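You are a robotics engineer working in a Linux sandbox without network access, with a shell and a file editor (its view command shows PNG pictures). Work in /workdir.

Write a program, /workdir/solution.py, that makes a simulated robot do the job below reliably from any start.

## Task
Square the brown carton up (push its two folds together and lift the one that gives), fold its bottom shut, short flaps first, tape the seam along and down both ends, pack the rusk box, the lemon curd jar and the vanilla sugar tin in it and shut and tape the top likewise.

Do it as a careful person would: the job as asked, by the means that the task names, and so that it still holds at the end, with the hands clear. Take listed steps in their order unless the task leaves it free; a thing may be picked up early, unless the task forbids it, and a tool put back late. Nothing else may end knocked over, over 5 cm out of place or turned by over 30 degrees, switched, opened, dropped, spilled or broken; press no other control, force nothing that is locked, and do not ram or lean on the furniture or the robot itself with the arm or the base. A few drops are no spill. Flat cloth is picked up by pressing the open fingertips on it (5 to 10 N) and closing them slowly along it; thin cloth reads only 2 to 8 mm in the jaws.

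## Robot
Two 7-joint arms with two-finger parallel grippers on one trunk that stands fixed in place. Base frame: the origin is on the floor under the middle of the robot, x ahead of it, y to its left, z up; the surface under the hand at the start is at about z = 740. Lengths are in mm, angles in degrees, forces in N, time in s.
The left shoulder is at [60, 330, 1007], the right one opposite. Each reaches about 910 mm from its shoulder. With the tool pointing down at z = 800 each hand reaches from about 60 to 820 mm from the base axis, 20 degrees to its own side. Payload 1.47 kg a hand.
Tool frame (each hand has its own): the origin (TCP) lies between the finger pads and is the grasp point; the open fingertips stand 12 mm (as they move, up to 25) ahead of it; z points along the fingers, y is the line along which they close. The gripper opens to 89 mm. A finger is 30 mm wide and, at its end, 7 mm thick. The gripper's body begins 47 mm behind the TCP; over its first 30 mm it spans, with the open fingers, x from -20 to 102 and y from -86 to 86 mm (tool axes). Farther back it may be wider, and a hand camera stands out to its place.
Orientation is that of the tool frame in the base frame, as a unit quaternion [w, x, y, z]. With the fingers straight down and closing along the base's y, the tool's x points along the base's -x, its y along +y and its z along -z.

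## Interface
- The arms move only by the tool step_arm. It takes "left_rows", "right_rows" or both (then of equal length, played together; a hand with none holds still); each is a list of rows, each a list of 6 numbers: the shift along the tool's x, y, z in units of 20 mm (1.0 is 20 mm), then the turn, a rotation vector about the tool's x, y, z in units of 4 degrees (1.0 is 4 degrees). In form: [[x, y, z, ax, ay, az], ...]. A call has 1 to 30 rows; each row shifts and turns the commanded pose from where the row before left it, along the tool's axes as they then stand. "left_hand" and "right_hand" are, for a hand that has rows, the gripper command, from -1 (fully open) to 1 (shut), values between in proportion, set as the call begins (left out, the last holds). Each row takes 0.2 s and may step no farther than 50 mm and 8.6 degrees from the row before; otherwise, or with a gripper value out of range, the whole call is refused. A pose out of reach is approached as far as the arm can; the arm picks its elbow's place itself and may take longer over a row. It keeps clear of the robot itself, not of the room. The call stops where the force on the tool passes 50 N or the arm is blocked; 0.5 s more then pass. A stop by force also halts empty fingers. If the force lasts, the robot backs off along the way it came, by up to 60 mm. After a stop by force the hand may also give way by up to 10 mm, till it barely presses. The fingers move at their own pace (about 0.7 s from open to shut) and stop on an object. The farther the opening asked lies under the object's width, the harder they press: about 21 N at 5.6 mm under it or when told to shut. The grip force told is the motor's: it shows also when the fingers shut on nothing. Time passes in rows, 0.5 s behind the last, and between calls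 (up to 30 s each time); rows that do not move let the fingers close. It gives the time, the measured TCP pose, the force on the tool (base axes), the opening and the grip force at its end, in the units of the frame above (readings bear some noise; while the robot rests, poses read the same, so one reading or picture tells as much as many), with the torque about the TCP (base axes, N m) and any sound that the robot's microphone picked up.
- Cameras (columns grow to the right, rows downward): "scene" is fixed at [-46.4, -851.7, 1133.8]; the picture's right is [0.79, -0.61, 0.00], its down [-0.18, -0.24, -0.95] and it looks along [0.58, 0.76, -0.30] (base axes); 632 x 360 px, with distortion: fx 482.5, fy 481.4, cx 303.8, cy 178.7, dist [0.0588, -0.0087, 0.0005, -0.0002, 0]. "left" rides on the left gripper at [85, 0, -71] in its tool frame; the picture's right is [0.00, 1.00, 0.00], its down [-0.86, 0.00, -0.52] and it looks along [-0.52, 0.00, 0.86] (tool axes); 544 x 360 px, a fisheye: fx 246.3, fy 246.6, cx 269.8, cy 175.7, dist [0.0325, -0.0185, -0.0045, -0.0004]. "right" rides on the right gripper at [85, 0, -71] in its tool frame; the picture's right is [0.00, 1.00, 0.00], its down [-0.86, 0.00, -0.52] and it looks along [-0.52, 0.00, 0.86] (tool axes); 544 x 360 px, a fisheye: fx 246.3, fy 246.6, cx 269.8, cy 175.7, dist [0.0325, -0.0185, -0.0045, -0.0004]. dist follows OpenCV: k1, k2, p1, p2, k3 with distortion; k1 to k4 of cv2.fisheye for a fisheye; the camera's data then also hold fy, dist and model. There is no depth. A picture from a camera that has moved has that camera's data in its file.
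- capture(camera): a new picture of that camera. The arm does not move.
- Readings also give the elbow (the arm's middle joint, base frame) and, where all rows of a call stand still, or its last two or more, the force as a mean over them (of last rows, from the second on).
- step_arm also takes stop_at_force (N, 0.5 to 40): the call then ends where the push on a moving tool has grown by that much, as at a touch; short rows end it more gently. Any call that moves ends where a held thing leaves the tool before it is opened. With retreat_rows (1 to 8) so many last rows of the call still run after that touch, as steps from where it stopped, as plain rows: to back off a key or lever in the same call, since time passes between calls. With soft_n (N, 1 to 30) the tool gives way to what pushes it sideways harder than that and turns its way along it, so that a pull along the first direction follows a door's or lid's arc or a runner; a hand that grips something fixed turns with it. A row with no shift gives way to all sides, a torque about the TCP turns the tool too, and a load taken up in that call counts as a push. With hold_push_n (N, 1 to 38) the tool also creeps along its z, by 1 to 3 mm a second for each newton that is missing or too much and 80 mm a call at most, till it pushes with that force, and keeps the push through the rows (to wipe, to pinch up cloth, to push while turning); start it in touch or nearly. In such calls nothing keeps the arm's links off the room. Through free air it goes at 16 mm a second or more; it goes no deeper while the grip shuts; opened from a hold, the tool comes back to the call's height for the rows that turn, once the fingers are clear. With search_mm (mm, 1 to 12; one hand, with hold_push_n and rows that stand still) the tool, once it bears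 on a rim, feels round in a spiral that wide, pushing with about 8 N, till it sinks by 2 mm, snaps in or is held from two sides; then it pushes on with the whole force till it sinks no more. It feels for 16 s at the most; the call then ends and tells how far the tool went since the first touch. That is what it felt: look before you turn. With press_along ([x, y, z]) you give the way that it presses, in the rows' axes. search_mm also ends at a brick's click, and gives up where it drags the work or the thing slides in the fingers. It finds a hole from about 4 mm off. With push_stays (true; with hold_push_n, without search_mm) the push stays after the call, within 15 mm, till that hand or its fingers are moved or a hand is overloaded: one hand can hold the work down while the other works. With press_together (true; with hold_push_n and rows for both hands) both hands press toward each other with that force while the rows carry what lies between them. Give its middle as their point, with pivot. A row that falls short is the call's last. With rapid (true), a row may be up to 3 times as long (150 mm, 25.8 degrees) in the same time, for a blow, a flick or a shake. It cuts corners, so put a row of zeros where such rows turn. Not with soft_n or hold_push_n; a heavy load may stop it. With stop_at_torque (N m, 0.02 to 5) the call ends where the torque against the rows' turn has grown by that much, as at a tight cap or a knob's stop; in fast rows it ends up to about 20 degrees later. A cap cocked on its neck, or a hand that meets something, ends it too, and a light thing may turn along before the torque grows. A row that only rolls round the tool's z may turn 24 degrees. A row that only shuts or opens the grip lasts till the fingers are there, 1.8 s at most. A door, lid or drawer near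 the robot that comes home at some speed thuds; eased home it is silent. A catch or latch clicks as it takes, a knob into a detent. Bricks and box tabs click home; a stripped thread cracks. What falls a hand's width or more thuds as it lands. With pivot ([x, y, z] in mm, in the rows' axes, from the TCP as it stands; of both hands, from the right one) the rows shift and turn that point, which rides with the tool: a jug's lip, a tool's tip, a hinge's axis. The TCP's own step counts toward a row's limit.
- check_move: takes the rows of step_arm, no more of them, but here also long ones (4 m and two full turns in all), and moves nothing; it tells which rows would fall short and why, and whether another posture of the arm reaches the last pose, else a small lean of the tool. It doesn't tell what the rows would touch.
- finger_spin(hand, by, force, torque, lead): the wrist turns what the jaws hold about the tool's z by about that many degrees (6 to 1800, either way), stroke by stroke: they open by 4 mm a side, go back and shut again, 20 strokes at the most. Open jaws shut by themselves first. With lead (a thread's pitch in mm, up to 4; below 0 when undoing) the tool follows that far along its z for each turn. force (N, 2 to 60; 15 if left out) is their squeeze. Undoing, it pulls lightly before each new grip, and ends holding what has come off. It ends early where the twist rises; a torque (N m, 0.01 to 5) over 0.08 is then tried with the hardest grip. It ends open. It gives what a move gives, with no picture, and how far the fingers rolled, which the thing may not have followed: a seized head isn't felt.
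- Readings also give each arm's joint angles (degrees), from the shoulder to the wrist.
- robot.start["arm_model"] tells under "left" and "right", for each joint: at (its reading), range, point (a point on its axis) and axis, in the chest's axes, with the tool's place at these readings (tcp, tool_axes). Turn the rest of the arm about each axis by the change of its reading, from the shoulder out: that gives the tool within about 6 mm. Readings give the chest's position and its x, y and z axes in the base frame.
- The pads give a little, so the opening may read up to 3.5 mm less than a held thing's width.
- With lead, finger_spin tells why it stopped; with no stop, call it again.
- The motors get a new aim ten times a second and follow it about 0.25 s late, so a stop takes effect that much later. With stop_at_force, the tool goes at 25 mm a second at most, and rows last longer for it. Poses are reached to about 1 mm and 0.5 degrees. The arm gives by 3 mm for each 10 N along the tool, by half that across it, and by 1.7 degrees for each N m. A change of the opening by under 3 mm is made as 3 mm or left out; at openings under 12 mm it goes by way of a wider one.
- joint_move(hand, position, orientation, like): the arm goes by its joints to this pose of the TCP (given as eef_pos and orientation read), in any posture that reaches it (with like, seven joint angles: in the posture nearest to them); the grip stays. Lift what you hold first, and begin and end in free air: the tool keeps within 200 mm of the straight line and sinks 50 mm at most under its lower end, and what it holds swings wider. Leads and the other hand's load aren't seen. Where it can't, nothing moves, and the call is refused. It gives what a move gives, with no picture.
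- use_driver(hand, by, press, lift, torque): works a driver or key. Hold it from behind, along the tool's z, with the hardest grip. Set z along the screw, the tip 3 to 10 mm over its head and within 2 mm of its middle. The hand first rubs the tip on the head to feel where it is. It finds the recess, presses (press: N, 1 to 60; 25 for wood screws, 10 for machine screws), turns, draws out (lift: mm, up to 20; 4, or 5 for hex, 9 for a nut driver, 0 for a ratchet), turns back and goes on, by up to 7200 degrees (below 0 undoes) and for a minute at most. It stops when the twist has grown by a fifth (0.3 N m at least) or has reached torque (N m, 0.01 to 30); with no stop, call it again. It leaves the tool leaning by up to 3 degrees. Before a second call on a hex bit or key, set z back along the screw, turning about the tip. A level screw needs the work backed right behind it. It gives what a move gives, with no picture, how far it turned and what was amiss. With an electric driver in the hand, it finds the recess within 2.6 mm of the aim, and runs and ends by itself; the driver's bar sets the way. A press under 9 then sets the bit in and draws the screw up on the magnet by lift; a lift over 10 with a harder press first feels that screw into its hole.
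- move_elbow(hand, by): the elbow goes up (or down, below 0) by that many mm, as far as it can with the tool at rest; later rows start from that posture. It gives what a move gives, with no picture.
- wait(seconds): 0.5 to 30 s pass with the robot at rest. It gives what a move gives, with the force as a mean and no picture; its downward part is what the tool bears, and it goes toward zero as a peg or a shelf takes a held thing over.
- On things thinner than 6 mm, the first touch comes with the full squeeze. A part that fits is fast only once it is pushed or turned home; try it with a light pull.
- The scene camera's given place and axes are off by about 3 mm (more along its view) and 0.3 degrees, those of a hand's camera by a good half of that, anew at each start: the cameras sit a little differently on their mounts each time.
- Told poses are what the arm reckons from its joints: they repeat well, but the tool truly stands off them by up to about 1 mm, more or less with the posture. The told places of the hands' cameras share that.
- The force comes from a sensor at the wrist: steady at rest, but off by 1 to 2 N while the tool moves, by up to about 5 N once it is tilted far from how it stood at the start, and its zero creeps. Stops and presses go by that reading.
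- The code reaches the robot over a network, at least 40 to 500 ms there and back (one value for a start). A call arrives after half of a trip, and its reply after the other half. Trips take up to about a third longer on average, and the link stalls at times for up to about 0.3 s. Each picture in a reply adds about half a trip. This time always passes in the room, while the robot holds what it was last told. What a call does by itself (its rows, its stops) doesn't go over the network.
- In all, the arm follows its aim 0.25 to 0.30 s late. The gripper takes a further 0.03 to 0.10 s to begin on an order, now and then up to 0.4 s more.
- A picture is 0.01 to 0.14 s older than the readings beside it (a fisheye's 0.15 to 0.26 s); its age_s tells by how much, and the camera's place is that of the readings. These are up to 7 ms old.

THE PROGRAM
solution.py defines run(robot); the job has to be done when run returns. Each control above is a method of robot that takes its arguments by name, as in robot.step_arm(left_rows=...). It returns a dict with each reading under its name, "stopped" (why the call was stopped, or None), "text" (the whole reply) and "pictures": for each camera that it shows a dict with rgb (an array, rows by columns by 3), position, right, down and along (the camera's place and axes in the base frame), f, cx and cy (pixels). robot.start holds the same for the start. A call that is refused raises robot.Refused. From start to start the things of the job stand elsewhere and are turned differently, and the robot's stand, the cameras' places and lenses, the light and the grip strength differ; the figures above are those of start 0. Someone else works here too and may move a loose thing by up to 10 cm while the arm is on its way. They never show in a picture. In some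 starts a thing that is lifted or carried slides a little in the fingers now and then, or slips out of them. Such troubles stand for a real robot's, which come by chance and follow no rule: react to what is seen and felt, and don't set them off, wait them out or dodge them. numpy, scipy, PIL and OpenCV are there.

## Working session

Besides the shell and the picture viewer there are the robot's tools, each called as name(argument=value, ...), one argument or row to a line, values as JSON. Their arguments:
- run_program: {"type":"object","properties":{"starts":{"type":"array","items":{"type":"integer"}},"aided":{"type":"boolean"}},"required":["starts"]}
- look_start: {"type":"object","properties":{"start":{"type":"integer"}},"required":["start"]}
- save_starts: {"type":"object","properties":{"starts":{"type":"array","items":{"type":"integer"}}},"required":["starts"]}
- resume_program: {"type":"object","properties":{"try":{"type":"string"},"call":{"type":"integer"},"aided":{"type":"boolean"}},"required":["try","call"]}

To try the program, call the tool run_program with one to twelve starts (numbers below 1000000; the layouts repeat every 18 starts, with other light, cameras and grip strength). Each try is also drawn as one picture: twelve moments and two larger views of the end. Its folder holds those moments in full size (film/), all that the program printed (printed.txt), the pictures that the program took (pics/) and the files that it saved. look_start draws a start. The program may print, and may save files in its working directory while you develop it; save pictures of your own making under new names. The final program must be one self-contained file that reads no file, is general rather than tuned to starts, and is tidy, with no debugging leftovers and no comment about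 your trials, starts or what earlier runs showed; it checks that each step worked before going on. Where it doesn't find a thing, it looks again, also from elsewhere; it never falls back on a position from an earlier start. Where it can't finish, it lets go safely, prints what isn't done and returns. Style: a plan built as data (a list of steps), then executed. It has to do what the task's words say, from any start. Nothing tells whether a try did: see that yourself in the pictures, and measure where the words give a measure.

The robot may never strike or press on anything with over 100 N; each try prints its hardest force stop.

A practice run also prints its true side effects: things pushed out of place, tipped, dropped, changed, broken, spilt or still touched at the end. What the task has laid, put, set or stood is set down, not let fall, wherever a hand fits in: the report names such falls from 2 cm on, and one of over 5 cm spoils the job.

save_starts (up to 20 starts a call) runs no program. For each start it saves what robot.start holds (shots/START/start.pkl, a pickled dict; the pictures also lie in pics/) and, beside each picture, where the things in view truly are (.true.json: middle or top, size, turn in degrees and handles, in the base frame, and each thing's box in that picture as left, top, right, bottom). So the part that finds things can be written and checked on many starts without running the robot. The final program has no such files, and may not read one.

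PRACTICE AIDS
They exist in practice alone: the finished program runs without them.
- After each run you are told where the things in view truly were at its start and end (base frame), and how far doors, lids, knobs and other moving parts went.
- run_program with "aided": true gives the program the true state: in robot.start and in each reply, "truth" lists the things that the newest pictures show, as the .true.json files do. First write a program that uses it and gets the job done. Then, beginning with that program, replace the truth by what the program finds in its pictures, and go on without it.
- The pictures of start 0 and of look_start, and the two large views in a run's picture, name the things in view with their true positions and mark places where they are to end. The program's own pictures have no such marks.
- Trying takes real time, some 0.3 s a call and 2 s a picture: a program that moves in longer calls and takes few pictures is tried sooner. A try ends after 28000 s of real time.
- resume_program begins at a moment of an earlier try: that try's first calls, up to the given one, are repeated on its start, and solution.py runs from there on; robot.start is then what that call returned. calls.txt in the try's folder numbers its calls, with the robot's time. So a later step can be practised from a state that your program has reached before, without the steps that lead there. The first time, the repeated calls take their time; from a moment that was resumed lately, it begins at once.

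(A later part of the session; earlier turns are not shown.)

run_program(
  starts=[6000,6001,6002,6003,6004,6005,6006,6007,6008,6009,6010,6011],
)

```text
start 6000: the program ran to its end; ended at 1041 s after 410 calls; force stops 0; side effects: none; picture: runs/093_start6000/film.png
truly, at the start (base frame, mm): brown carton middle [435.0, -2.0, 742.0], turned -81.0 degrees; rusk box middle [429.0, 245.0, 770.0], turned 96.0 degrees; brown carton inside top [391.0, -9.0, 818.0], turned -81.0 degrees; lemon curd jar middle [519.0, 239.0, 772.0], turned 93.0 degrees; vanilla sugar tin middle [608.0, 263.0, 770.0], turned 93.0 degrees; brown carton left bottom flap middle [346.0, 20.0, 748.0], turned to 0.0 degrees (shut 90.0, open 0.0); brown carton front bottom flap middle [347.0, -15.0, 742.0], turned to 0.0 degrees (shut 90.0, open 0.0); brown carton left wall middle [430.0, 33.0, 748.0], turned to 2.0 degrees (shut 90.0, open 0.0); brown carton back bottom flap middle [370.0, -163.0, 751.0], turned to 0.0 degrees (shut 90.0, open 0.0); brown carton back wall middle [458.0, -150.0, 751.0], turned to 178.0 degrees (shut 90.0, open 0.0); brown carton left top flap middle [514.0, 46.0, 748.0], turned to 0.0 degrees (shut 90.0, open 0.0); brown carton front top flap middle [523.0, 12.0, 742.0], turned to 0.0 degrees (shut 90.0, open 0.0); gift board middle [519.0, 249.0, 745.0], turned 93.0 degrees; brown carton back top flap middle [546.0, -137.0, 751.0], turned to 0.0 degrees (shut 90.0, open 0.0)
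truly, at the end (base frame, mm): brown carton middle [511.0, -178.0, 792.0], turned -95.0 degrees; red tape gun middle [458.0, -426.0, 769.0], turned 17.0 degrees; brown carton right top flap middle [430.0, -242.0, 839.0], turned to 89.9 degrees (shut 90.0, open 0.0); brown carton right wall middle [425.0, -280.0, 792.0], turned to 92.2 degrees (shut 90.0, open 0.0); checked napkin middle [575.0, -694.0, 758.0], its own corners [[612.0, -661.0, 741.0], [671.0, -752.0, 741.0], [587.0, -791.0, 741.0], [445.0, -585.0, 741.0]], 28% lying open; brown carton front top flap middle [473.0, -174.0, 843.0], turned to 90.2 degrees (shut 90.0, open 0.0); brown carton back top flap middle [396.0, -162.0, 843.0], turned to 90.3 degrees (shut 90.0, open 0.0); gift board middle [519.0, 249.0, 745.0], turned 93.0 degrees; brown carton back wall middle [358.0, -159.0, 792.0], turned to 87.8 degrees (shut 90.0, open 0.0)
truly, parts that move: brown carton left bottom flap turns from 90 (shut) to 0 (open) degrees: 0 at the start, 0 to 130.7 on the way, 89.7 at the end; brown carton front bottom flap turns from 90 (shut) to 0 (open) degrees: 0 at the start, 0 to 90.6 on the way, 90 at the end; brown carton left wall turns from 90 (shut) to 0 (open) degrees: 2 at the start, 2 to 135 on the way, 92.2 at the end; brown carton back bottom flap turns from 90 (shut) to 0 (open) degrees: 0 at the start, 0 to 90.3 on the way, 90 at the end; brown carton back wall turns from 90 (shut) to 0 (open) degrees: 178 at the start, 45 to 178 on the way, 87.8 at the end; brown carton left top flap turns from 90 (shut) to 0 (open) degrees: 0 at the start, 0 to 96 on the way, 89.9 at the end; brown carton front top flap turns from 90 (shut) to 0 (open) degrees: 0 at the start, -95.6 to 90.3 on the way, 90.2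 at the end; brown carton back top flap turns from 90 (shut) to 0 (open) degrees: 0 at the start, -93.9 to 90.5 on the way, 90.3 at the end
The carton is packed, shut and taped.

start 6001: the program ran to its end; ended at 999 s after 416 calls; force stops 0; side effects: none; picture: runs/093_start6001/film.png
truly, at the start (base frame, mm): brown carton middle [426.0, -72.0, 742.0], turned -110.0 degrees; rusk box middle [342.0, 163.0, 770.0], turned 156.0 degrees; brown carton inside top [384.0, -57.0, 818.0], turned -110.0 degrees; lemon curd jar middle [392.0, 238.0, 772.0], turned 153.0 degrees; vanilla sugar tin middle [415.0, 327.0, 770.0], turned 153.0 degrees; brown carton back wall middle [374.0, -213.0, 751.0], turned to 178.0 degrees (shut 90.0, open 0.0); brown carton front top flap middle [509.0, -103.0, 742.0], turned to 0.0 degrees (shut 90.0, open 0.0); brown carton back top flap middle [458.0, -244.0, 751.0], turned to 0.0 degrees (shut 90.0, open 0.0); brown carton left wall middle [438.0, -39.0, 748.0], turned to 2.0 degrees (shut 90.0, open 0.0); brown carton left top flap middle [518.0, -69.0, 748.0], turned to 0.0 degrees (shut 90.0, open 0.0); brown carton front bottom flap middle [343.0, -42.0, 742.0], turned to 0.0 degrees (shut 90.0, open 0.0); brown carton back bottom flap middle [291.0, -182.0, 751.0], turned to 0.0 degrees (shut 90.0, open 0.0); brown carton left bottom flap middle [359.0, -10.0, 748.0], turned to 0.0 degrees (shut 90.0, open 0.0); gift board middle [383.0, 243.0, 745.0], turned 153.0 degrees; red tape gun middle [424.0, -430.0, 769.0], turned -1.0 degrees; carton leaflet middle [761.0, 160.0, 873.0], turned -89.0 degrees
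truly, at the end (base frame, mm): brown carton middle [516.0, -177.0, 792.0], turned -96.0 degrees; red tape gun middle [421.0, -427.0, 769.0], turned -1.0 degrees; brown carton right top flap middle [435.0, -240.0, 839.0], turned to 90.0 degrees (shut 90.0, open 0.0); brown carton right wall middle [429.0, -278.0, 792.0], turned to 92.2 degrees (shut 90.0, open 0.0); checked napkin middle [525.0, -694.0, 758.0], its own corners [[562.0, -661.0, 741.0], [621.0, -752.0, 741.0], [537.0, -791.0, 741.0], [395.0, -585.0, 741.0]], 28% lying open; gift board middle [383.0, 243.0, 745.0], turned 153.0 degrees; brown carton front top flap middle [478.0, -174.0, 843.0], turned to 90.1 degrees (shut 90.0, open 0.0); brown carton back top flap middle [402.0, -160.0, 843.0], turned to 90.3 degrees (shut 90.0, open 0.0); brown carton back wall middle [364.0, -157.0, 792.0], turned to 87.8 degrees (shut 90.0, open 0.0)
truly, parts that move: brown carton back wall turns from 90 (shut) to 0 (open) degrees: 178 at the start, 45 to 178 on the way, 87.8 at the end; brown carton front top flap turns from 90 (shut) to 0 (open) degrees: 0 at the start, -96.2 to 90.3 on the way, 90.1 at the end; brown carton back top flap turns from 90 (shut) to 0 (open) degrees: 0 at the start, -94.2 to 90.5 on the way, 90.3 at the end; brown carton left wall turns from 90 (shut) to 0 (open) degrees: 2 at the start, 2 to 135 on the way, 92.2 at the end; brown carton left top flap turns from 90 (shut) to 0 (open) degrees: 0 at the start, 0 to 95.7 on the way, 90 at the end; brown carton front bottom flap turns from 90 (shut) to 0 (open) degrees: 0 at the start, 0 to 90.5 on the way, 90 at the end; brown carton back bottom flap turns from 90 (shut) to 0 (open) degrees: 0 at the start, -1.5 to 90.3 on the way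, 90 at the end; brown carton left bottom flap turns from 90 (shut) to 0 (open) degrees: 0 at the start, 0 to 120.7 on the way, 89.7 at the end
The carton is packed, shut and taped.

start 6002: the program ran to its end; ended at 1069 s after 428 calls; force stops 0; side effects: none; picture: runs/093_start6002/film.png
truly, at the start (base frame, mm): brown carton middle [498.0, -123.0, 742.0], turned -121.0 degrees; rusk box middle [620.0, 194.0, 770.0], turned -90.0 degrees; brown carton inside top [460.0, -100.0, 818.0], turned -121.0 degrees; lemon curd jar middle [531.0, 210.0, 772.0], turned -93.0 degrees; vanilla sugar tin middle [440.0, 195.0, 770.0], turned -93.0 degrees; gift board middle [530.0, 200.0, 745.0], turned -93.0 degrees; brown carton back wall middle [420.0, -251.0, 751.0], turned to 178.0 degrees (shut 90.0, open 0.0); brown carton back bottom flap middle [344.0, -205.0, 751.0], turned to 0.0 degrees (shut 90.0, open 0.0); brown carton front bottom flap middle [422.0, -77.0, 742.0], turned to 0.0 degrees (shut 90.0, open 0.0); brown carton left wall middle [516.0, -93.0, 748.0], turned to 2.0 degrees (shut 90.0, open 0.0); brown carton left bottom flap middle [444.0, -49.0, 748.0], turned to 0.0 degrees (shut 90.0, open 0.0); brown carton back top flap middle [496.0, -298.0, 751.0], turned to 0.0 degrees (shut 90.0, open 0.0); brown carton front top flap middle [574.0, -170.0, 742.0], turned to 0.0 degrees (shut 90.0, open 0.0); brown carton left top flap middle [589.0, -138.0, 748.0], turned to 0.0 degrees (shut 90.0, open 0.0); red tape gun middle [538.0, -468.0, 769.0], turned 8.0 degrees; carton leaflet middle [854.0, 83.0, 873.0], turned -110.0 degrees
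truly, at the end (base frame, mm): brown carton middle [493.0, -176.0, 792.0], turned -95.0 degrees; red tape gun middle [537.0, -465.0, 769.0], turned 9.0 degrees; brown carton right top flap middle [412.0, -240.0, 839.0], turned to 90.0 degrees (shut 90.0, open 0.0); brown carton right wall middle [407.0, -277.0, 792.0], turned to 92.2 degrees (shut 90.0, open 0.0); brown carton front top flap middle [455.0, -173.0, 843.0], turned to 90.2 degrees (shut 90.0, open 0.0); brown carton back top flap middle [379.0, -160.0, 843.0], turned to 90.3 degrees (shut 90.0, open 0.0); brown carton back wall middle [341.0, -156.0, 792.0], turned to 87.8 degrees (shut 90.0, open 0.0); checked napkin middle [625.0, -744.0, 758.0], its own corners [[662.0, -711.0, 741.0], [721.0, -802.0, 741.0], [637.0, -841.0, 741.0], [495.0, -635.0, 741.0]], 28% lying open; gift board middle [530.0, 200.0, 745.0], turned -93.0 degrees
truly, parts that move: brown carton back wall turns from 90 (shut) to 0 (open) degrees: 178 at the start, 45 to 178 on the way, 87.8 at the end; brown carton back bottom flap turns from 90 (shut) to 0 (open) degrees: 0 at the start, 0 to 90.3 on the way, 90 at the end; brown carton front bottom flap turns from 90 (shut) to 0 (open) degrees: 0 at the start, 0 to 90.8 on the way, 90 at the end; brown carton left wall turns from 90 (shut) to 0 (open) degrees: 2 at the start, 2 to 135 on the way, 92.2 at the end; brown carton left bottom flap turns from 90 (shut) to 0 (open) degrees: 0 at the start, 0 to 126.1 on the way, 89.7 at the end; brown carton back top flap turns from 90 (shut) to 0 (open) degrees: 0 at the start, -96 to 90.5 on the way, 90.3 at the end; brown carton front top flap turns from 90 (shut) to 0 (open) degrees: 0 at the start, -94.5 to 90.3 on the way,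 90.2 at the end; brown carton left top flap turns from 90 (shut) to 0 (open) degrees: 0 at the start, 0 to 96.7 on the way, 90 at the end
The carton is packed, shut and taped.

start 6003: the program ran to its end; ended at 1104 s after 452 calls; force stops 0; side effects: none; picture: runs/093_start6003/film.png
truly, at the start (base frame, mm): brown carton middle [382.0, -175.0, 742.0], turned -83.0 degrees; rusk box middle [475.0, 64.0, 770.0], turned -84.0 degrees; brown carton inside top [338.0, -181.0, 818.0], turned -83.0 degrees; lemon curd jar middle [384.0, 70.0, 772.0], turned -87.0 degrees; vanilla sugar tin middle [296.0, 45.0, 770.0], turned -87.0 degrees; gift board middle [385.0, 60.0, 745.0], turned -87.0 degrees; brown carton back wall middle [402.0, -324.0, 751.0], turned to 178.0 degrees (shut 90.0, open 0.0); brown carton left wall middle [378.0, -140.0, 748.0], turned to 2.0 degrees (shut 90.0, open 0.0); brown carton back top flap middle [490.0, -312.0, 751.0], turned to 0.0 degrees (shut 90.0, open 0.0); brown carton front top flap middle [471.0, -164.0, 742.0], turned to 0.0 degrees (shut 90.0, open 0.0); brown carton back bottom flap middle [314.0, -335.0, 751.0], turned to 0.0 degrees (shut 90.0, open 0.0); brown carton left top flap middle [462.0, -129.0, 748.0], turned to 0.0 degrees (shut 90.0, open 0.0); brown carton front bottom flap middle [294.0, -187.0, 742.0], turned to 0.0 degrees (shut 90.0, open 0.0); brown carton right wall middle [406.0, -359.0, 744.0], turned to 2.0 degrees (shut 90.0, open 0.0); brown carton left bottom flap middle [294.0, -151.0, 748.0], turned to 0.0 degrees (shut 90.0, open 0.0); brown carton right top flap middle [491.0, -348.0, 744.0], turned to -0.0 degrees (shut 90.0, open 0.0)
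truly, at the end (base frame, mm): brown carton middle [507.0, -222.0, 792.0], turned -97.0 degrees; red tape gun middle [379.0, -572.0, 769.0], turned 12.0 degrees; brown carton right top flap middle [424.0, -283.0, 839.0], turned to 90.0 degrees (shut 90.0, open 0.0); brown carton right wall middle [418.0, -321.0, 792.0], turned to 92.2 degrees (shut 90.0, open 0.0); brown carton front top flap middle [469.0, -217.0, 843.0], turned to 90.1 degrees (shut 90.0, open 0.0); brown carton back top flap middle [393.0, -203.0, 843.0], turned to 90.3 degrees (shut 90.0, open 0.0); brown carton back wall middle [355.0, -198.0, 792.0], turned to 87.8 degrees (shut 90.0, open 0.0); brown carton left top flap middle [438.0, -137.0, 839.0], turned to 89.9 degrees (shut 90.0, open 0.0)
truly, parts that move: brown carton back wall turns from 90 (shut) to 0 (open) degrees: 178 at the start, 45 to 178 on the way, 87.8 at the end; brown carton left wall turns from 90 (shut) to 0 (open) degrees: 2 at the start, 2 to 135 on the way, 92.2 at the end; brown carton back top flap turns from 90 (shut) to 0 (open) degrees: 0 at the start, -95.1 to 90.3 on the way, 90.3 at the end; brown carton front top flap turns from 90 (shut) to 0 (open) degrees: 0 at the start, -94.7 to 90.3 on the way, 90.1 at the end; brown carton back bottom flap turns from 90 (shut) to 0 (open) degrees: 0 at the start, 0 to 90.3 on the way, 90 at the end; brown carton left top flap turns from 90 (shut) to 0 (open) degrees: 0 at the start, 0 to 97.3 on the way, 89.9 at the end; brown carton front bottom flap turns from 90 (shut) to 0 (open) degrees: 0 at the start, 0 to 90.6 on the way, 90 at the end; brown carton right wall turns from 90 (shut) to 0 (open) degrees: 2 at the start, 2 to 135 on the way, 92.2 at the end
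Could not pack the vanilla sugar tin: the right hand lost what it held.
The carton is packed, shut and taped.

start 6004: the program ran to its end; ended at 1017 s after 419 calls; force stops 0; side effects: none; picture: runs/093_start6004/film.png
truly, at the start (base frame, mm): brown carton middle [459.0, -179.0, 742.0], turned -95.0 degrees; rusk box middle [599.0, 102.0, 770.0], turned -80.0 degrees; brown carton inside top [415.0, -175.0, 818.0], turned -95.0 degrees; lemon curd jar middle [508.0, 101.0, 772.0], turned -83.0 degrees; vanilla sugar tin middle [421.0, 70.0, 770.0], turned -83.0 degrees; brown carton back top flap middle [534.0, -337.0, 751.0], turned to 0.0 degrees (shut 90.0, open 0.0); brown carton back wall middle [446.0, -329.0, 751.0], turned to 178.0 degrees (shut 90.0, open 0.0); brown carton front top flap middle [548.0, -187.0, 742.0], turned to 0.0 degrees (shut 90.0, open 0.0); brown carton left top flap middle [547.0, -152.0, 748.0], turned to 0.0 degrees (shut 90.0, open 0.0); brown carton left wall middle [462.0, -144.0, 748.0], turned to 2.0 degrees (shut 90.0, open 0.0); brown carton back bottom flap middle [357.0, -321.0, 751.0], turned to 0.0 degrees (shut 90.0, open 0.0); brown carton front bottom flap middle [371.0, -171.0, 742.0], turned to 0.0 degrees (shut 90.0, open 0.0); gift board middle [510.0, 91.0, 745.0], turned -83.0 degrees; brown carton left bottom flap middle [378.0, -137.0, 748.0], turned to 0.0 degrees (shut 90.0, open 0.0); red tape gun middle [418.0, -563.0, 769.0], turned 0.0 degrees; carton leaflet middle [813.0, 23.0, 873.0], turned -93.0 degrees
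truly, at the end (base frame, mm): brown carton middle [504.0, -177.0, 792.0], turned -96.0 degrees; red tape gun middle [415.0, -560.0, 769.0], turned 0.0 degrees; brown carton right top flap middle [422.0, -240.0, 839.0], turned to 90.0 degrees (shut 90.0, open 0.0); brown carton right wall middle [417.0, -278.0, 792.0], turned to 92.2 degrees (shut 90.0, open 0.0); brown carton front top flap middle [466.0, -174.0, 843.0], turned to 90.1 degrees (shut 90.0, open 0.0); brown carton back top flap middle [390.0, -160.0, 843.0], turned to 90.3 degrees (shut 90.0, open 0.0); brown carton back wall middle [352.0, -156.0, 792.0], turned to 87.8 degrees (shut 90.0, open 0.0)
truly, parts that move: brown carton back top flap turns from 90 (shut) to 0 (open) degrees: 0 at the start, -95.1 to 90.4 on the way, 90.3 at the end; brown carton back wall turns from 90 (shut) to 0 (open) degrees: 178 at the start, 45 to 178 on the way, 87.8 at the end; brown carton front top flap turns from 90 (shut) to 0 (open) degrees: 0 at the start, -95 to 90.3 on the way, 90.1 at the end; brown carton left top flap turns from 90 (shut) to 0 (open) degrees: 0 at the start, 0 to 95.7 on the way, 90 at the end; brown carton left wall turns from 90 (shut) to 0 (open) degrees: 2 at the start, 2 to 135 on the way, 92.2 at the end; brown carton back bottom flap turns from 90 (shut) to 0 (open) degrees: 0 at the start, 0 to 90.3 on the way, 90 at the end; brown carton front bottom flap turns from 90 (shut) to 0 (open) degrees: 0 at the start, 0 to 90.7 on the way, 90 at the end; brown carton left bottom flap turns from 90 (shut) to 0 (open) degrees: 0 at the start, 0 to 131 on the way, 89.7 at the end
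The carton is packed, shut and taped.

start 6005: the program ran to its end; ended at 1051 s after 411 calls; force stops 0; side effects: none; picture: runs/093_start6005/film.png
truly, at the start (base frame, mm): brown carton middle [381.0, -183.0, 742.0], turned -78.0 degrees; rusk box middle [307.0, 106.0, 770.0], turned 75.0 degrees; brown carton inside top [338.0, -193.0, 818.0], turned -78.0 degrees; lemon curd jar middle [389.0, 68.0, 772.0], turned 72.0 degrees; vanilla sugar tin middle [481.0, 60.0, 770.0], turned 72.0 degrees; gift board middle [392.0, 78.0, 745.0], turned 72.0 degrees; carton leaflet middle [730.0, 53.0, 873.0], turned -99.0 degrees; brown carton left top flap middle [457.0, -131.0, 748.0], turned to 0.0 degrees (shut 90.0, open 0.0); brown carton back wall middle [413.0, -330.0, 751.0], turned to 178.0 degrees (shut 90.0, open 0.0); brown carton left wall middle [374.0, -149.0, 748.0], turned to 2.0 degrees (shut 90.0, open 0.0); brown carton front top flap middle [468.0, -165.0, 742.0], turned to 0.0 degrees (shut 90.0, open 0.0); brown carton back top flap middle [500.0, -311.0, 751.0], turned to 0.0 degrees (shut 90.0, open 0.0); brown carton back bottom flap middle [326.0, -349.0, 751.0], turned to 0.0 degrees (shut 90.0, open 0.0); brown carton front bottom flap middle [294.0, -202.0, 742.0], turned to 0.0 degrees (shut 90.0, open 0.0); brown carton left bottom flap middle [291.0, -167.0, 748.0], turned to 0.0 degrees (shut 90.0, open 0.0); red tape gun middle [421.0, -554.0, 769.0], turned 19.0 degrees
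truly, at the end (base frame, mm): brown carton middle [510.0, -182.0, 792.0], turned -95.0 degrees; red tape gun middle [420.0, -553.0, 769.0], turned 19.0 degrees; brown carton right top flap middle [429.0, -246.0, 839.0], turned to 89.9 degrees (shut 90.0, open 0.0); brown carton right wall middle [424.0, -284.0, 792.0], turned to 92.2 degrees (shut 90.0, open 0.0); brown carton front top flap middle [472.0, -179.0, 843.0], turned to 90.1 degrees (shut 90.0, open 0.0); brown carton back top flap middle [396.0, -166.0, 843.0], turned to 90.3 degrees (shut 90.0, open 0.0); brown carton back wall middle [358.0, -163.0, 792.0], turned to 87.8 degrees (shut 90.0, open 0.0); brown carton left top flap middle [439.0, -99.0, 839.0], turned to 89.9 degrees (shut 90.0, open 0.0)
truly, parts that move: brown carton left top flap turns from 90 (shut) to 0 (open) degrees: 0 at the start, 0 to 96.5 on the way, 89.9 at the end; brown carton back wall turns from 90 (shut) to 0 (open) degrees: 178 at the start, 45 to 178 on the way, 87.8 at the end; brown carton left wall turns from 90 (shut) to 0 (open) degrees: 2 at the start, 2 to 135 on the way, 92.2 at the end; brown carton front top flap turns from 90 (shut) to 0 (open) degrees: 0 at the start, -95.9 to 90.3 on the way, 90.1 at the end; brown carton back top flap turns from 90 (shut) to 0 (open) degrees: 0 at the start, -95.4 to 90.5 on the way, 90.3 at the end; brown carton back bottom flap turns from 90 (shut) to 0 (open) degrees: 0 at the start, 0 to 90.3 on the way, 90 at the end; brown carton front bottom flap turns from 90 (shut) to 0 (open) degrees: 0 at the start, 0 to 90.7 on the way, 90 at the end; brown carton left bottom flap turns from 90 (shut) to 0 (open) degrees: 0 at the start, 0 to 118.8 on the way, 89.7 at the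 end
The carton is packed, shut and taped.

start 6006: the program ran to its end; ended at 1363 s after 489 calls; force stops 0; side effects: none; picture: runs/093_start6006/film.png
truly, at the start (base frame, mm): brown carton middle [423.0, -40.0, 742.0], turned -98.0 degrees; rusk box middle [451.0, 213.0, 770.0], turned -117.0 degrees; brown carton inside top [379.0, -34.0, 818.0], turned -98.0 degrees; lemon curd jar middle [378.0, 266.0, 772.0], turned -120.0 degrees; vanilla sugar tin middle [290.0, 293.0, 770.0], turned -120.0 degrees; gift board middle [373.0, 257.0, 745.0], turned -120.0 degrees; brown carton left wall middle [428.0, -6.0, 748.0], turned to 2.0 degrees (shut 90.0, open 0.0); brown carton left bottom flap middle [343.0, 6.0, 748.0], turned to 0.0 degrees (shut 90.0, open 0.0); brown carton front bottom flap middle [335.0, -28.0, 742.0], turned to 0.0 degrees (shut 90.0, open 0.0); brown carton back wall middle [402.0, -189.0, 751.0], turned to 178.0 degrees (shut 90.0, open 0.0); brown carton back bottom flap middle [314.0, -177.0, 751.0], turned to 0.0 degrees (shut 90.0, open 0.0); brown carton left top flap middle [512.0, -17.0, 748.0], turned to 0.0 degrees (shut 90.0, open 0.0); brown carton front top flap middle [511.0, -53.0, 742.0], turned to 0.0 degrees (shut 90.0, open 0.0); brown carton back top flap middle [490.0, -201.0, 751.0], turned to 0.0 degrees (shut 90.0, open 0.0); carton leaflet middle [782.0, 150.0, 873.0], turned -109.0 degrees
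truly, at the end (base frame, mm): brown carton middle [503.0, -180.0, 792.0], turned -96.0 degrees; red tape gun middle [414.0, -401.0, 769.0], turned 0.0 degrees; brown carton right top flap middle [419.0, -245.0, 839.0], turned to 90.0 degrees (shut 90.0, open 0.0); brown carton right wall middle [415.0, -283.0, 792.0], turned to 90.5 degrees (shut 90.0, open 0.0); checked napkin middle [525.0, -694.0, 758.0], its own corners [[562.0, -661.0, 741.0], [621.0, -752.0, 741.0], [537.0, -791.0, 741.0], [395.0, -585.0, 741.0]], 28% lying open; gift board middle [373.0, 257.0, 745.0], turned -120.0 degrees; brown carton front top flap middle [465.0, -176.0, 843.0], turned to 90.1 degrees (shut 90.0, open 0.0); brown carton back top flap middle [388.0, -167.0, 843.0], turned to 90.3 degrees (shut 90.0, open 0.0); brown carton back wall middle [350.0, -162.0, 792.0], turned to 89.5 degrees (shut 90.0, open 0.0); brown carton left top flap middle [434.0, -98.0, 839.0], turned to 90.0 degrees (shut 90.0, open 0.0)
truly, parts that move: brown carton left wall turns from 90 (shut) to 0 (open) degrees: 2 at the start, 2 to 135 on the way, 90.5 at the end; brown carton left bottom flap turns from 90 (shut) to 0 (open) degrees: 0 at the start, 0 to 135.4 on the way, 89.7 at the end; brown carton front bottom flap turns from 90 (shut) to 0 (open) degrees: 0 at the start, 0 to 90.5 on the way, 90 at the end; brown carton back wall turns from 90 (shut) to 0 (open) degrees: 178 at the start, 45 to 178 on the way, 89.5 at the end; brown carton back bottom flap turns from 90 (shut) to 0 (open) degrees: 0 at the start, -0.8 to 90.3 on the way, 90 at the end; brown carton left top flap turns from 90 (shut) to 0 (open) degrees: 0 at the start, 0 to 95.3 on the way, 90 at the end; brown carton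 front top flap turns from 90 (shut) to 0 (open) degrees: 0 at the start, -95 to 90.3 on the way, 90.1 at the end; brown carton back top flap turns from 90 (shut) to 0 (open) degrees: 0 at the start, -94.8 to 90.6 on the way, 90.3 at the end
Could not tape the bottom seam and both ends: the right hand lost what it held.
The carton is packed, shut and taped.

start 6007: the program ran to its end; ended at 1034 s after 418 calls; force stops 0; side effects: none; picture: runs/093_start6007/film.png
truly, at the start (base frame, mm): brown carton middle [385.0, -80.0, 742.0], turned -86.0 degrees; rusk box middle [323.0, 290.0, 770.0], turned 15.0 degrees; brown carton inside top [340.0, -83.0, 818.0], turned -86.0 degrees; lemon curd jar middle [332.0, 200.0, 772.0], turned 12.0 degrees; vanilla sugar tin middle [371.0, 116.0, 770.0], turned 12.0 degrees; brown carton back top flap middle [483.0, -224.0, 751.0], turned to 0.0 degrees (shut 90.0, open 0.0); gift board middle [342.0, 202.0, 745.0], turned 12.0 degrees; brown carton back wall middle [395.0, -230.0, 751.0], turned to 178.0 degrees (shut 90.0, open 0.0); brown carton front top flap middle [474.0, -75.0, 742.0], turned to 0.0 degrees (shut 90.0, open 0.0); red tape gun middle [398.0, -406.0, 769.0], turned -1.0 degrees; brown carton left top flap middle [467.0, -40.0, 748.0], turned to 0.0 degrees (shut 90.0, open 0.0); carton leaflet middle [735.0, 90.0, 873.0], turned -86.0 degrees; brown carton left wall middle [383.0, -45.0, 748.0], turned to 2.0 degrees (shut 90.0, open 0.0); brown carton back bottom flap middle [306.0, -236.0, 751.0], turned to 0.0 degrees (shut 90.0, open 0.0); brown carton front bottom flap middle [296.0, -86.0, 742.0], turned to 0.0 degrees (shut 90.0, open 0.0); brown carton left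 bottom flap middle [298.0, -51.0, 748.0], turned to 0.0 degrees (shut 90.0, open 0.0)
truly, at the end (base frame, mm): brown carton middle [508.0, -180.0, 792.0], turned -95.0 degrees; red tape gun middle [397.0, -406.0, 769.0], turned -1.0 degrees; brown carton right top flap middle [427.0, -243.0, 839.0], turned to 89.9 degrees (shut 90.0, open 0.0); brown carton right wall middle [421.0, -281.0, 792.0], turned to 92.2 degrees (shut 90.0, open 0.0); checked napkin middle [525.0, -694.0, 758.0], its own corners [[562.0, -661.0, 741.0], [621.0, -752.0, 741.0], [537.0, -791.0, 741.0], [395.0, -585.0, 741.0]], 28% lying open; brown carton front top flap middle [470.0, -177.0, 843.0], turned to 90.2 degrees (shut 90.0, open 0.0); brown carton back top flap middle [394.0, -163.0, 843.0], turned to 90.3 degrees (shut 90.0, open 0.0); brown carton back wall middle [356.0, -160.0, 792.0], turned to 87.8 degrees (shut 90.0, open 0.0); gift board middle [342.0, 202.0, 745.0], turned 12.0 degrees; brown carton left top flap middle [438.0, -96.0, 839.0], turned to 89.9 degrees (shut 90.0, open 0.0)
truly, parts that move: brown carton back top flap turns from 90 (shut) to 0 (open) degrees: 0 at the start, -94.6 to 90.5 on the way, 90.3 at the end; brown carton back wall turns from 90 (shut) to 0 (open) degrees: 178 at the start, 45 to 178 on the way, 87.8 at the end; brown carton front top flap turns from 90 (shut) to 0 (open) degrees: 0 at the start, -95.4 to 90.3 on the way, 90.2 at the end; brown carton left top flap turns from 90 (shut) to 0 (open) degrees: 0 at the start, 0 to 96.9 on the way, 89.9 at the end; brown carton left wall turns from 90 (shut) to 0 (open) degrees: 2 at the start, 2 to 135 on the way, 92.2 at the end; brown carton back bottom flap turns from 90 (shut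) to 0 (open) degrees: 0 at the start, 0 to 90.3 on the way, 90 at the end; brown carton front bottom flap turns from 90 (shut) to 0 (open) degrees: 0 at the start, 0 to 90.6 on the way, 90 at the end; brown carton left bottom flap turns from 90 (shut) to 0 (open) degrees: 0 at the start, 0 to 132.8 on the way, 89.7 at the end
The carton is packed, shut and taped.

start 6008: the program ran to its end; ended at 1041 s after 407 calls; force stops 0; side effects: none; picture: runs/093_start6008/film.png
truly, at the start (base frame, mm): brown carton middle [452.0, -45.0, 742.0], turned -66.0 degrees; rusk box middle [409.0, 216.0, 770.0], turned 129.0 degrees; brown carton inside top [411.0, -63.0, 818.0], turned -66.0 degrees; lemon curd jar middle [488.0, 261.0, 772.0], turned 126.0 degrees; vanilla sugar tin middle [549.0, 330.0, 770.0], turned 126.0 degrees; gift board middle [482.0, 269.0, 745.0], turned 126.0 degrees; brown carton left wall middle [438.0, -13.0, 748.0], turned to 2.0 degrees (shut 90.0, open 0.0); brown carton left bottom flap middle [360.0, -47.0, 748.0], turned to 0.0 degrees (shut 90.0, open 0.0); brown carton left top flap middle [516.0, 21.0, 748.0], turned to 0.0 degrees (shut 90.0, open 0.0); brown carton front bottom flap middle [371.0, -81.0, 742.0], turned to 0.0 degrees (shut 90.0, open 0.0); brown carton front top flap middle [534.0, -10.0, 742.0], turned to 0.0 degrees (shut 90.0, open 0.0); brown carton back wall middle [513.0, -183.0, 751.0], turned to 178.0 degrees (shut 90.0, open 0.0); brown carton back bottom flap middle [431.0, -218.0, 751.0], turned to 0.0 degrees (shut 90.0, open 0.0); brown carton back top flap middle [594.0, -147.0, 751.0], turned to 0.0 degrees (shut 90.0, open 0.0); carton leaflet middle [802.0, 181.0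, 873.0], turned -85.0 degrees; red tape gun middle [481.0, -418.0, 769.0], turned 1.0 degrees
truly, at the end (base frame, mm): brown carton middle [513.0, -181.0, 792.0], turned -96.0 degrees; red tape gun middle [478.0, -419.0, 769.0], turned 2.0 degrees; brown carton right top flap middle [431.0, -244.0, 839.0], turned to 89.9 degrees (shut 90.0, open 0.0); brown carton right wall middle [425.0, -282.0, 792.0], turned to 92.3 degrees (shut 90.0, open 0.0); gift board middle [482.0, 269.0, 745.0], turned 126.0 degrees; checked napkin middle [575.0, -694.0, 758.0], its own corners [[612.0, -661.0, 741.0], [671.0, -752.0, 741.0], [587.0, -791.0, 741.0], [445.0, -585.0, 741.0]], 28% lying open; brown carton front top flap middle [475.0, -177.0, 843.0], turned to 90.1 degrees (shut 90.0, open 0.0); brown carton back top flap middle [399.0, -163.0, 843.0], turned to 90.3 degrees (shut 90.0, open 0.0); brown carton back wall middle [361.0, -160.0, 792.0], turned to 87.7 degrees (shut 90.0, open 0.0); brown carton left top flap middle [442.0, -97.0, 839.0], turned to 89.9 degrees (shut 90.0, open 0.0)
truly, parts that move: brown carton left wall turns from 90 (shut) to 0 (open) degrees: 2 at the start, 2 to 135 on the way, 92.3 at the end; brown carton left bottom flap turns from 90 (shut) to 0 (open) degrees: 0 at the start, 0 to 122.5 on the way, 89.7 at the end; brown carton left top flap turns from 90 (shut) to 0 (open) degrees: 0 at the start, 0 to 96 on the way, 89.9 at the end; brown carton front bottom flap turns from 90 (shut) to 0 (open) degrees: 0 at the start, 0 to 90.6 on the way, 90 at the end; brown carton front top flap turns from 90 (shut) to 0 (open) degrees: 0 at the start, -94.3 to 90.3 on the way, 90.1 at the end; brown carton back wall turns from 90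 (shut) to 0 (open) degrees: 178 at the start, 45 to 178 on the way, 87.7 at the end; brown carton back bottom flap turns from 90 (shut) to 0 (open) degrees: 0 at the start, -0.2 to 90.3 on the way, 90 at the end; brown carton back top flap turns from 90 (shut) to 0 (open) degrees: 0 at the start, -94.2 to 90.4 on the way, 90.3 at the end
The carton is packed, shut and taped.

start 6009: the program ran to its end; ended at 1079 s after 451 calls; force stops 0; side effects: none; picture: runs/093_start6009/film.png
truly, at the start (base frame, mm): brown carton middle [413.0, -229.0, 742.0], turned -99.0 degrees; rusk box middle [390.0, 33.0, 770.0], turned 135.0 degrees; brown carton inside top [369.0, -222.0, 818.0], turned -99.0 degrees; lemon curd jar middle [464.0, 86.0, 772.0], turned 132.0 degrees; vanilla sugar tin middle [517.0, 161.0, 770.0], turned 132.0 degrees; brown carton back wall middle [389.0, -377.0, 751.0], turned to 178.0 degrees (shut 90.0, open 0.0); brown carton back top flap middle [477.0, -391.0, 751.0], turned to 0.0 degrees (shut 90.0, open 0.0); brown carton back bottom flap middle [302.0, -362.0, 751.0], turned to 0.0 degrees (shut 90.0, open 0.0); brown carton front top flap middle [501.0, -243.0, 742.0], turned to 0.0 degrees (shut 90.0, open 0.0); brown carton left wall middle [419.0, -194.0, 748.0], turned to 2.0 degrees (shut 90.0, open 0.0); brown carton left top flap middle [503.0, -208.0, 748.0], turned to 0.0 degrees (shut 90.0, open 0.0); brown carton front bottom flap middle [326.0, -215.0, 742.0], turned to 0.0 degrees (shut 90.0, open 0.0); brown carton left bottom flap middle [335.0, -180.0, 748.0], turned to 0.0 degrees (shut 90.0, open 0.0); gift board middle [457.0, 93.0, 745.0], turned 132.0 degrees; red tape gun middle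 [375.0, -606.0, 769.0], turned 9.0 degrees
truly, at the end (base frame, mm): brown carton middle [498.0, -219.0, 792.0], turned -95.0 degrees; red tape gun middle [373.0, -605.0, 769.0], turned 10.0 degrees; brown carton right top flap middle [416.0, -282.0, 839.0], turned to 90.0 degrees (shut 90.0, open 0.0); brown carton right wall middle [411.0, -320.0, 792.0], turned to 92.2 degrees (shut 90.0, open 0.0); brown carton front top flap middle [460.0, -215.0, 843.0], turned to 90.1 degrees (shut 90.0, open 0.0); brown carton back top flap middle [383.0, -202.0, 843.0], turned to 90.3 degrees (shut 90.0, open 0.0); brown carton back wall middle [345.0, -198.0, 792.0], turned to 87.8 degrees (shut 90.0, open 0.0); brown carton left top flap middle [427.0, -135.0, 839.0], turned to 90.0 degrees (shut 90.0, open 0.0)
truly, parts that move: brown carton back wall turns from 90 (shut) to 0 (open) degrees: 178 at the start, 45 to 178 on the way, 87.8 at the end; brown carton back top flap turns from 90 (shut) to 0 (open) degrees: 0 at the start, -95.5 to 90.5 on the way, 90.3 at the end; brown carton back bottom flap turns from 90 (shut) to 0 (open) degrees: 0 at the start, -0.7 to 90.3 on the way, 90 at the end; brown carton front top flap turns from 90 (shut) to 0 (open) degrees: 0 at the start, -94.3 to 90.3 on the way, 90.1 at the end; brown carton left wall turns from 90 (shut) to 0 (open) degrees: 2 at the start, 2 to 135 on the way, 92.2 at the end; brown carton left top flap turns from 90 (shut) to 0 (open) degrees: 0 at the start, 0 to 96.6 on the way, 90 at the end; brown carton front bottom flap turns from 90 (shut) to 0 (open) degrees: 0 at the start, 0 to 90.6 on the way, 90 at the end; brown carton left bottom flap turns from 90 (shut) to 0 (open) degrees: 0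 at the start, 0 to 126.9 on the way, 89.7 at the end
Could not pack the lemon curd jar: the fingers do not get round the lemon curd jar.
The carton is packed, shut and taped.

start 6010: the program ran to its end; ended at 1027 s after 421 calls; force stops 0; side effects: none; picture: runs/093_start6010/film.png
truly, at the start (base frame, mm): brown carton middle [458.0, -285.0, 742.0], turned -92.0 degrees; rusk box middle [511.0, -62.0, 770.0], turned -149.0 degrees; brown carton inside top [413.0, -284.0, 818.0], turned -92.0 degrees; lemon curd jar middle [478.0, 22.0, 772.0], turned -152.0 degrees; vanilla sugar tin middle [418.0, 92.0, 770.0], turned -152.0 degrees; brown carton back wall middle [452.0, -435.0, 751.0], turned to 178.0 degrees (shut 90.0, open 0.0); brown carton back bottom flap middle [363.0, -432.0, 751.0], turned to 0.0 degrees (shut 90.0, open 0.0); brown carton right wall middle [451.0, -470.0, 744.0], turned to 2.0 degrees (shut 90.0, open 0.0); brown carton back top flap middle [541.0, -438.0, 751.0], turned to 0.0 degrees (shut 90.0, open 0.0); brown carton right bottom flap middle [366.0, -467.0, 744.0], turned to -0.0 degrees (shut 90.0, open 0.0); brown carton right top flap middle [536.0, -473.0, 744.0], turned to -0.0 degrees (shut 90.0, open 0.0); gift board middle [469.0, 17.0, 745.0], turned -152.0 degrees; brown carton left wall middle [459.0, -250.0, 748.0], turned to 2.0 degrees (shut 90.0, open 0.0); brown carton front bottom flap middle [369.0, -282.0, 742.0], turned to 0.0 degrees (shut 90.0, open 0.0); brown carton front top flap middle [547.0, -289.0, 742.0], turned to 0.0 degrees (shut 90.0, open 0.0); brown carton left bottom flap middle [374.0, -247.0, 748.0], turned to 0.0 degrees (shut 90.0, open 0.0)
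truly, at the end (base frame, mm): brown carton middle [500.0, -304.0, 792.0], turned -100.0 degrees; brown carton right top flap middle [413.0, -360.0, 839.0], turned to 90.0 degrees (shut 90.0, open 0.0); brown carton right wall middle [405.0, -398.0, 792.0], turned to 92.2 degrees (shut 90.0, open 0.0); brown carton front top flap middle [462.0, -298.0, 843.0], turned to 90.2 degrees (shut 90.0, open 0.0); brown carton back top flap middle [388.0, -278.0, 843.0], turned to 90.3 degrees (shut 90.0, open 0.0); red tape gun middle [461.0, -635.0, 769.0], turned 13.0 degrees; brown carton back wall middle [350.0, -271.0, 792.0], turned to 87.8 degrees (shut 90.0, open 0.0); brown carton left top flap middle [437.0, -215.0, 839.0], turned to 89.9 degrees (shut 90.0, open 0.0); brown carton left wall middle [445.0, -178.0, 792.0], turned to 92.2 degrees (shut 90.0, open 0.0)
truly, parts that move: brown carton back wall turns from 90 (shut) to 0 (open) degrees: 178 at the start, 45 to 178 on the way, 87.8 at the end; brown carton back bottom flap turns from 90 (shut) to 0 (open) degrees: 0 at the start, -0.5 to 90.3 on the way, 90 at the end; brown carton right wall turns from 90 (shut) to 0 (open) degrees: 2 at the start, 2 to 135 on the way, 92.2 at the end; brown carton back top flap turns from 90 (shut) to 0 (open) degrees: 0 at the start, -94.6 to 90.3 on the way, 90.3 at the end; brown carton right bottom flap turns from 90 (shut) to 0 (open) degrees: -0 at the start, -0 to 129.5 on the way, 89.7 at the end; brown carton right top flap turns from 90 (shut) to 0 (open) degrees: -0 at the start, -0 to 90 on the way, 90 at the end; brown carton left wall turns from 90 (shut) to 0 (open) degrees: 2 at the start, 2 to 135 on the way, 92.2 at the end; brown carton front bottom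 flap turns from 90 (shut) to 0 (open) degrees: 0 at the start, 0 to 90.7 on the way, 90 at the end
The carton is packed, shut and taped.

start 6011: the program ran to its end; ended at 1030 s after 418 calls; force stops 0; side effects: none; picture: runs/093_start6011/film.png
truly, at the start (base frame, mm): brown carton middle [361.0, -94.0, 742.0], turned -92.0 degrees; rusk box middle [431.0, 275.0, 770.0], turned 30.0 degrees; brown carton inside top [316.0, -92.0, 818.0], turned -92.0 degrees; lemon curd jar middle [464.0, 190.0, 772.0], turned 27.0 degrees; vanilla sugar tin middle [523.0, 119.0, 770.0], turned 27.0 degrees; brown carton back top flap middle [443.0, -248.0, 751.0], turned to 0.0 degrees (shut 90.0, open 0.0); brown carton front top flap middle [449.0, -98.0, 742.0], turned to 0.0 degrees (shut 90.0, open 0.0); brown carton back wall middle [354.0, -244.0, 751.0], turned to 178.0 degrees (shut 90.0, open 0.0); brown carton left top flap middle [447.0, -63.0, 748.0], turned to 0.0 degrees (shut 90.0, open 0.0); brown carton left wall middle [362.0, -59.0, 748.0], turned to 2.0 degrees (shut 90.0, open 0.0); gift board middle [473.0, 195.0, 745.0], turned 27.0 degrees; brown carton back bottom flap middle [265.0, -240.0, 751.0], turned to 0.0 degrees (shut 90.0, open 0.0); brown carton front bottom flap middle [272.0, -90.0, 742.0], turned to 0.0 degrees (shut 90.0, open 0.0); brown carton left bottom flap middle [277.0, -55.0, 748.0], turned to 0.0 degrees (shut 90.0, open 0.0); red tape gun middle [424.0, -493.0, 769.0], turned -11.0 degrees; carton leaflet middle [776.0, 60.0, 873.0], turned -99.0 degrees
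truly, at the end (base frame, mm): brown carton middle [507.0, -178.0, 792.0], turned -95.0 degrees; red tape gun middle [424.0, -490.0, 769.0], turned -10.0 degrees; brown carton right top flap middle [425.0, -242.0, 839.0], turned to 90.0 degrees (shut 90.0, open 0.0); brown carton right wall middle [420.0, -279.0, 792.0], turned to 92.2 degrees (shut 90.0, open 0.0); brown carton front top flap middle [469.0, -174.0, 843.0], turned to 90.1 degrees (shut 90.0, open 0.0); checked napkin middle [525.0, -744.0, 758.0], its own corners [[562.0, -711.0, 741.0], [621.0, -802.0, 741.0], [537.0, -841.0, 741.0], [395.0, -635.0, 741.0]], 28% lying open; brown carton back top flap middle [392.0, -162.0, 843.0], turned to 90.3 degrees (shut 90.0, open 0.0); brown carton back wall middle [354.0, -158.0, 792.0], turned to 87.8 degrees (shut 90.0, open 0.0); gift board middle [473.0, 195.0, 745.0], turned 27.0 degrees
truly, parts that move: brown carton back top flap turns from 90 (shut) to 0 (open) degrees: 0 at the start, -94.6 to 90.5 on the way, 90.3 at the end; brown carton front top flap turns from 90 (shut) to 0 (open) degrees: 0 at the start, -94.8 to 90.3 on the way, 90.1 at the end; brown carton back wall turns from 90 (shut) to 0 (open) degrees: 178 at the start, 45 to 178 on the way, 87.8 at the end; brown carton left top flap turns from 90 (shut) to 0 (open) degrees: 0 at the start, 0 to 96.8 on the way, 89.9 at the end; brown carton left wall turns from 90 (shut) to 0 (open) degrees: 2 at the start, 2 to 135 on the way, 92.2 at the end; brown carton back bottom flap turns from 90 (shut) to 0 (open) degrees: 0 at the start, 0 to 90.3 on the way, 90 at the end; brown carton front bottom flap turns from 90 (shut) to 0 (open) degrees: 0 at the start, 0 to 90.7 on the way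, 90 at the end; brown carton left bottom flap turns from 90 (shut) to 0 (open) degrees: 0 at the start, 0 to 130.7 on the way, 89.7 at the end
The carton is packed, shut and taped.
```

```bash
cd /workdir && cat tapes.py && python tapes.py 093 && ls runs/093_start6003 && for s in 6003 6006 6009; do echo == $s; cat runs/093_start$s/printed.txt; done
```

```text
"""tapes.py runs : rectified tape views (left wall | top | right wall) of the bottom and top checks, and the last look inside -> tmp/v.png"""
import sys,glob,json,numpy as np,cv2,cam
from PIL import Image,ImageDraw
from job import *
K=.9
def patch(c,F,o,a,b,w,h):
    s,t=np.meshgrid(np.arange(0,w,1/K),np.arange(0,h,1/K));P=at(F,np.array(o)+s[...,None]*a+t[...,None]*b)
    uv=cam.project(c,P).astype(np.float32);return cv2.remap(c['rgb'],uv[...,0],uv[...,1],cv2.INTER_LINEAR)
def strip(top,left,right,z):
    F=View(top,40).find(CARTON['shut'],frame(*top['position'][:2],z,-97),60,24).pose
    hv=70
    row=[patch(left,F,(-END,hv,-ON_BOTTOM),Z,-Y,106,2*hv),patch(top,F,(-END,hv,ON_BOTTOM),X,-Y,2*END,2*hv),patch(right,F,(END,hv,ON_BOTTOM),-Z,-Y,106,2*hv)]
    return np.hstack(row)
rows=[]
for d in sorted(sum((glob.glob(f'/workdir/runs/{r}*') for r in sys.argv[1:]),[])):
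    fs=[f for f in sorted(glob.glob(d+'/pics/*.png')) if 'scene' not in f][2:];J=[json.load(open(f[:-3]+'json')) for f in fs];got={};inside=None
    for i,(f,j) in enumerate(zip(fs,J)):
        if 'left' in f and 0<i<len(fs)-1 and 'right' in fs[i+1] and abs(J[i+1]['position'][2]-j['position'][2])<6 and 480<j['position'][1]-J[i+1]['position'][1]<580:
            low=j['position'][2]<1085;got[low]=strip(*[cam.load(fs[k]) for k in(i-1,i,i+1)],TABLE+(ON_BOTTOM if low else ON_FLAPS))
        if 'right' in f and 1214<j['position'][2]<1224 and False in got and True not in got and abs(j['position'][0]-430)<30: inside=f
    blank=np.zeros((126,396,3),np.uint8);parts=[cv2.resize(got.get(k,blank),(396,126)) for k in(False,True)]
    parts.insert(1,cv2.resize(cam.load(inside)['rgb'][70:200,175:365],(184,126)) if inside else blank[:,:184])
    im=Image.fromarray(np.hstack([np.pad(p,((0,4),(0,6),(0,0))) for p in parts]));ImageDraw.Draw(im).text((2,2),d.split('/')[-1],fill='yellow');rows.append(np.array(im))
Image.fromarray(np.vstack(rows)).save('/workdir/tmp/v.png')
calls.txt
film
film.png
pics
printed.txt
solution.py
== 6003
Could not pack the vanilla sugar tin: the right hand lost what it held.
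The carton is packed, shut and taped.
== 6006
Could not tape the bottom seam and both ends: the right hand lost what it held.
The carton is packed, shut and taped.
== 6009
Could not pack the lemon curd jar: the fingers do not get round the lemon curd jar.
The carton is packed, shut and taped.
```

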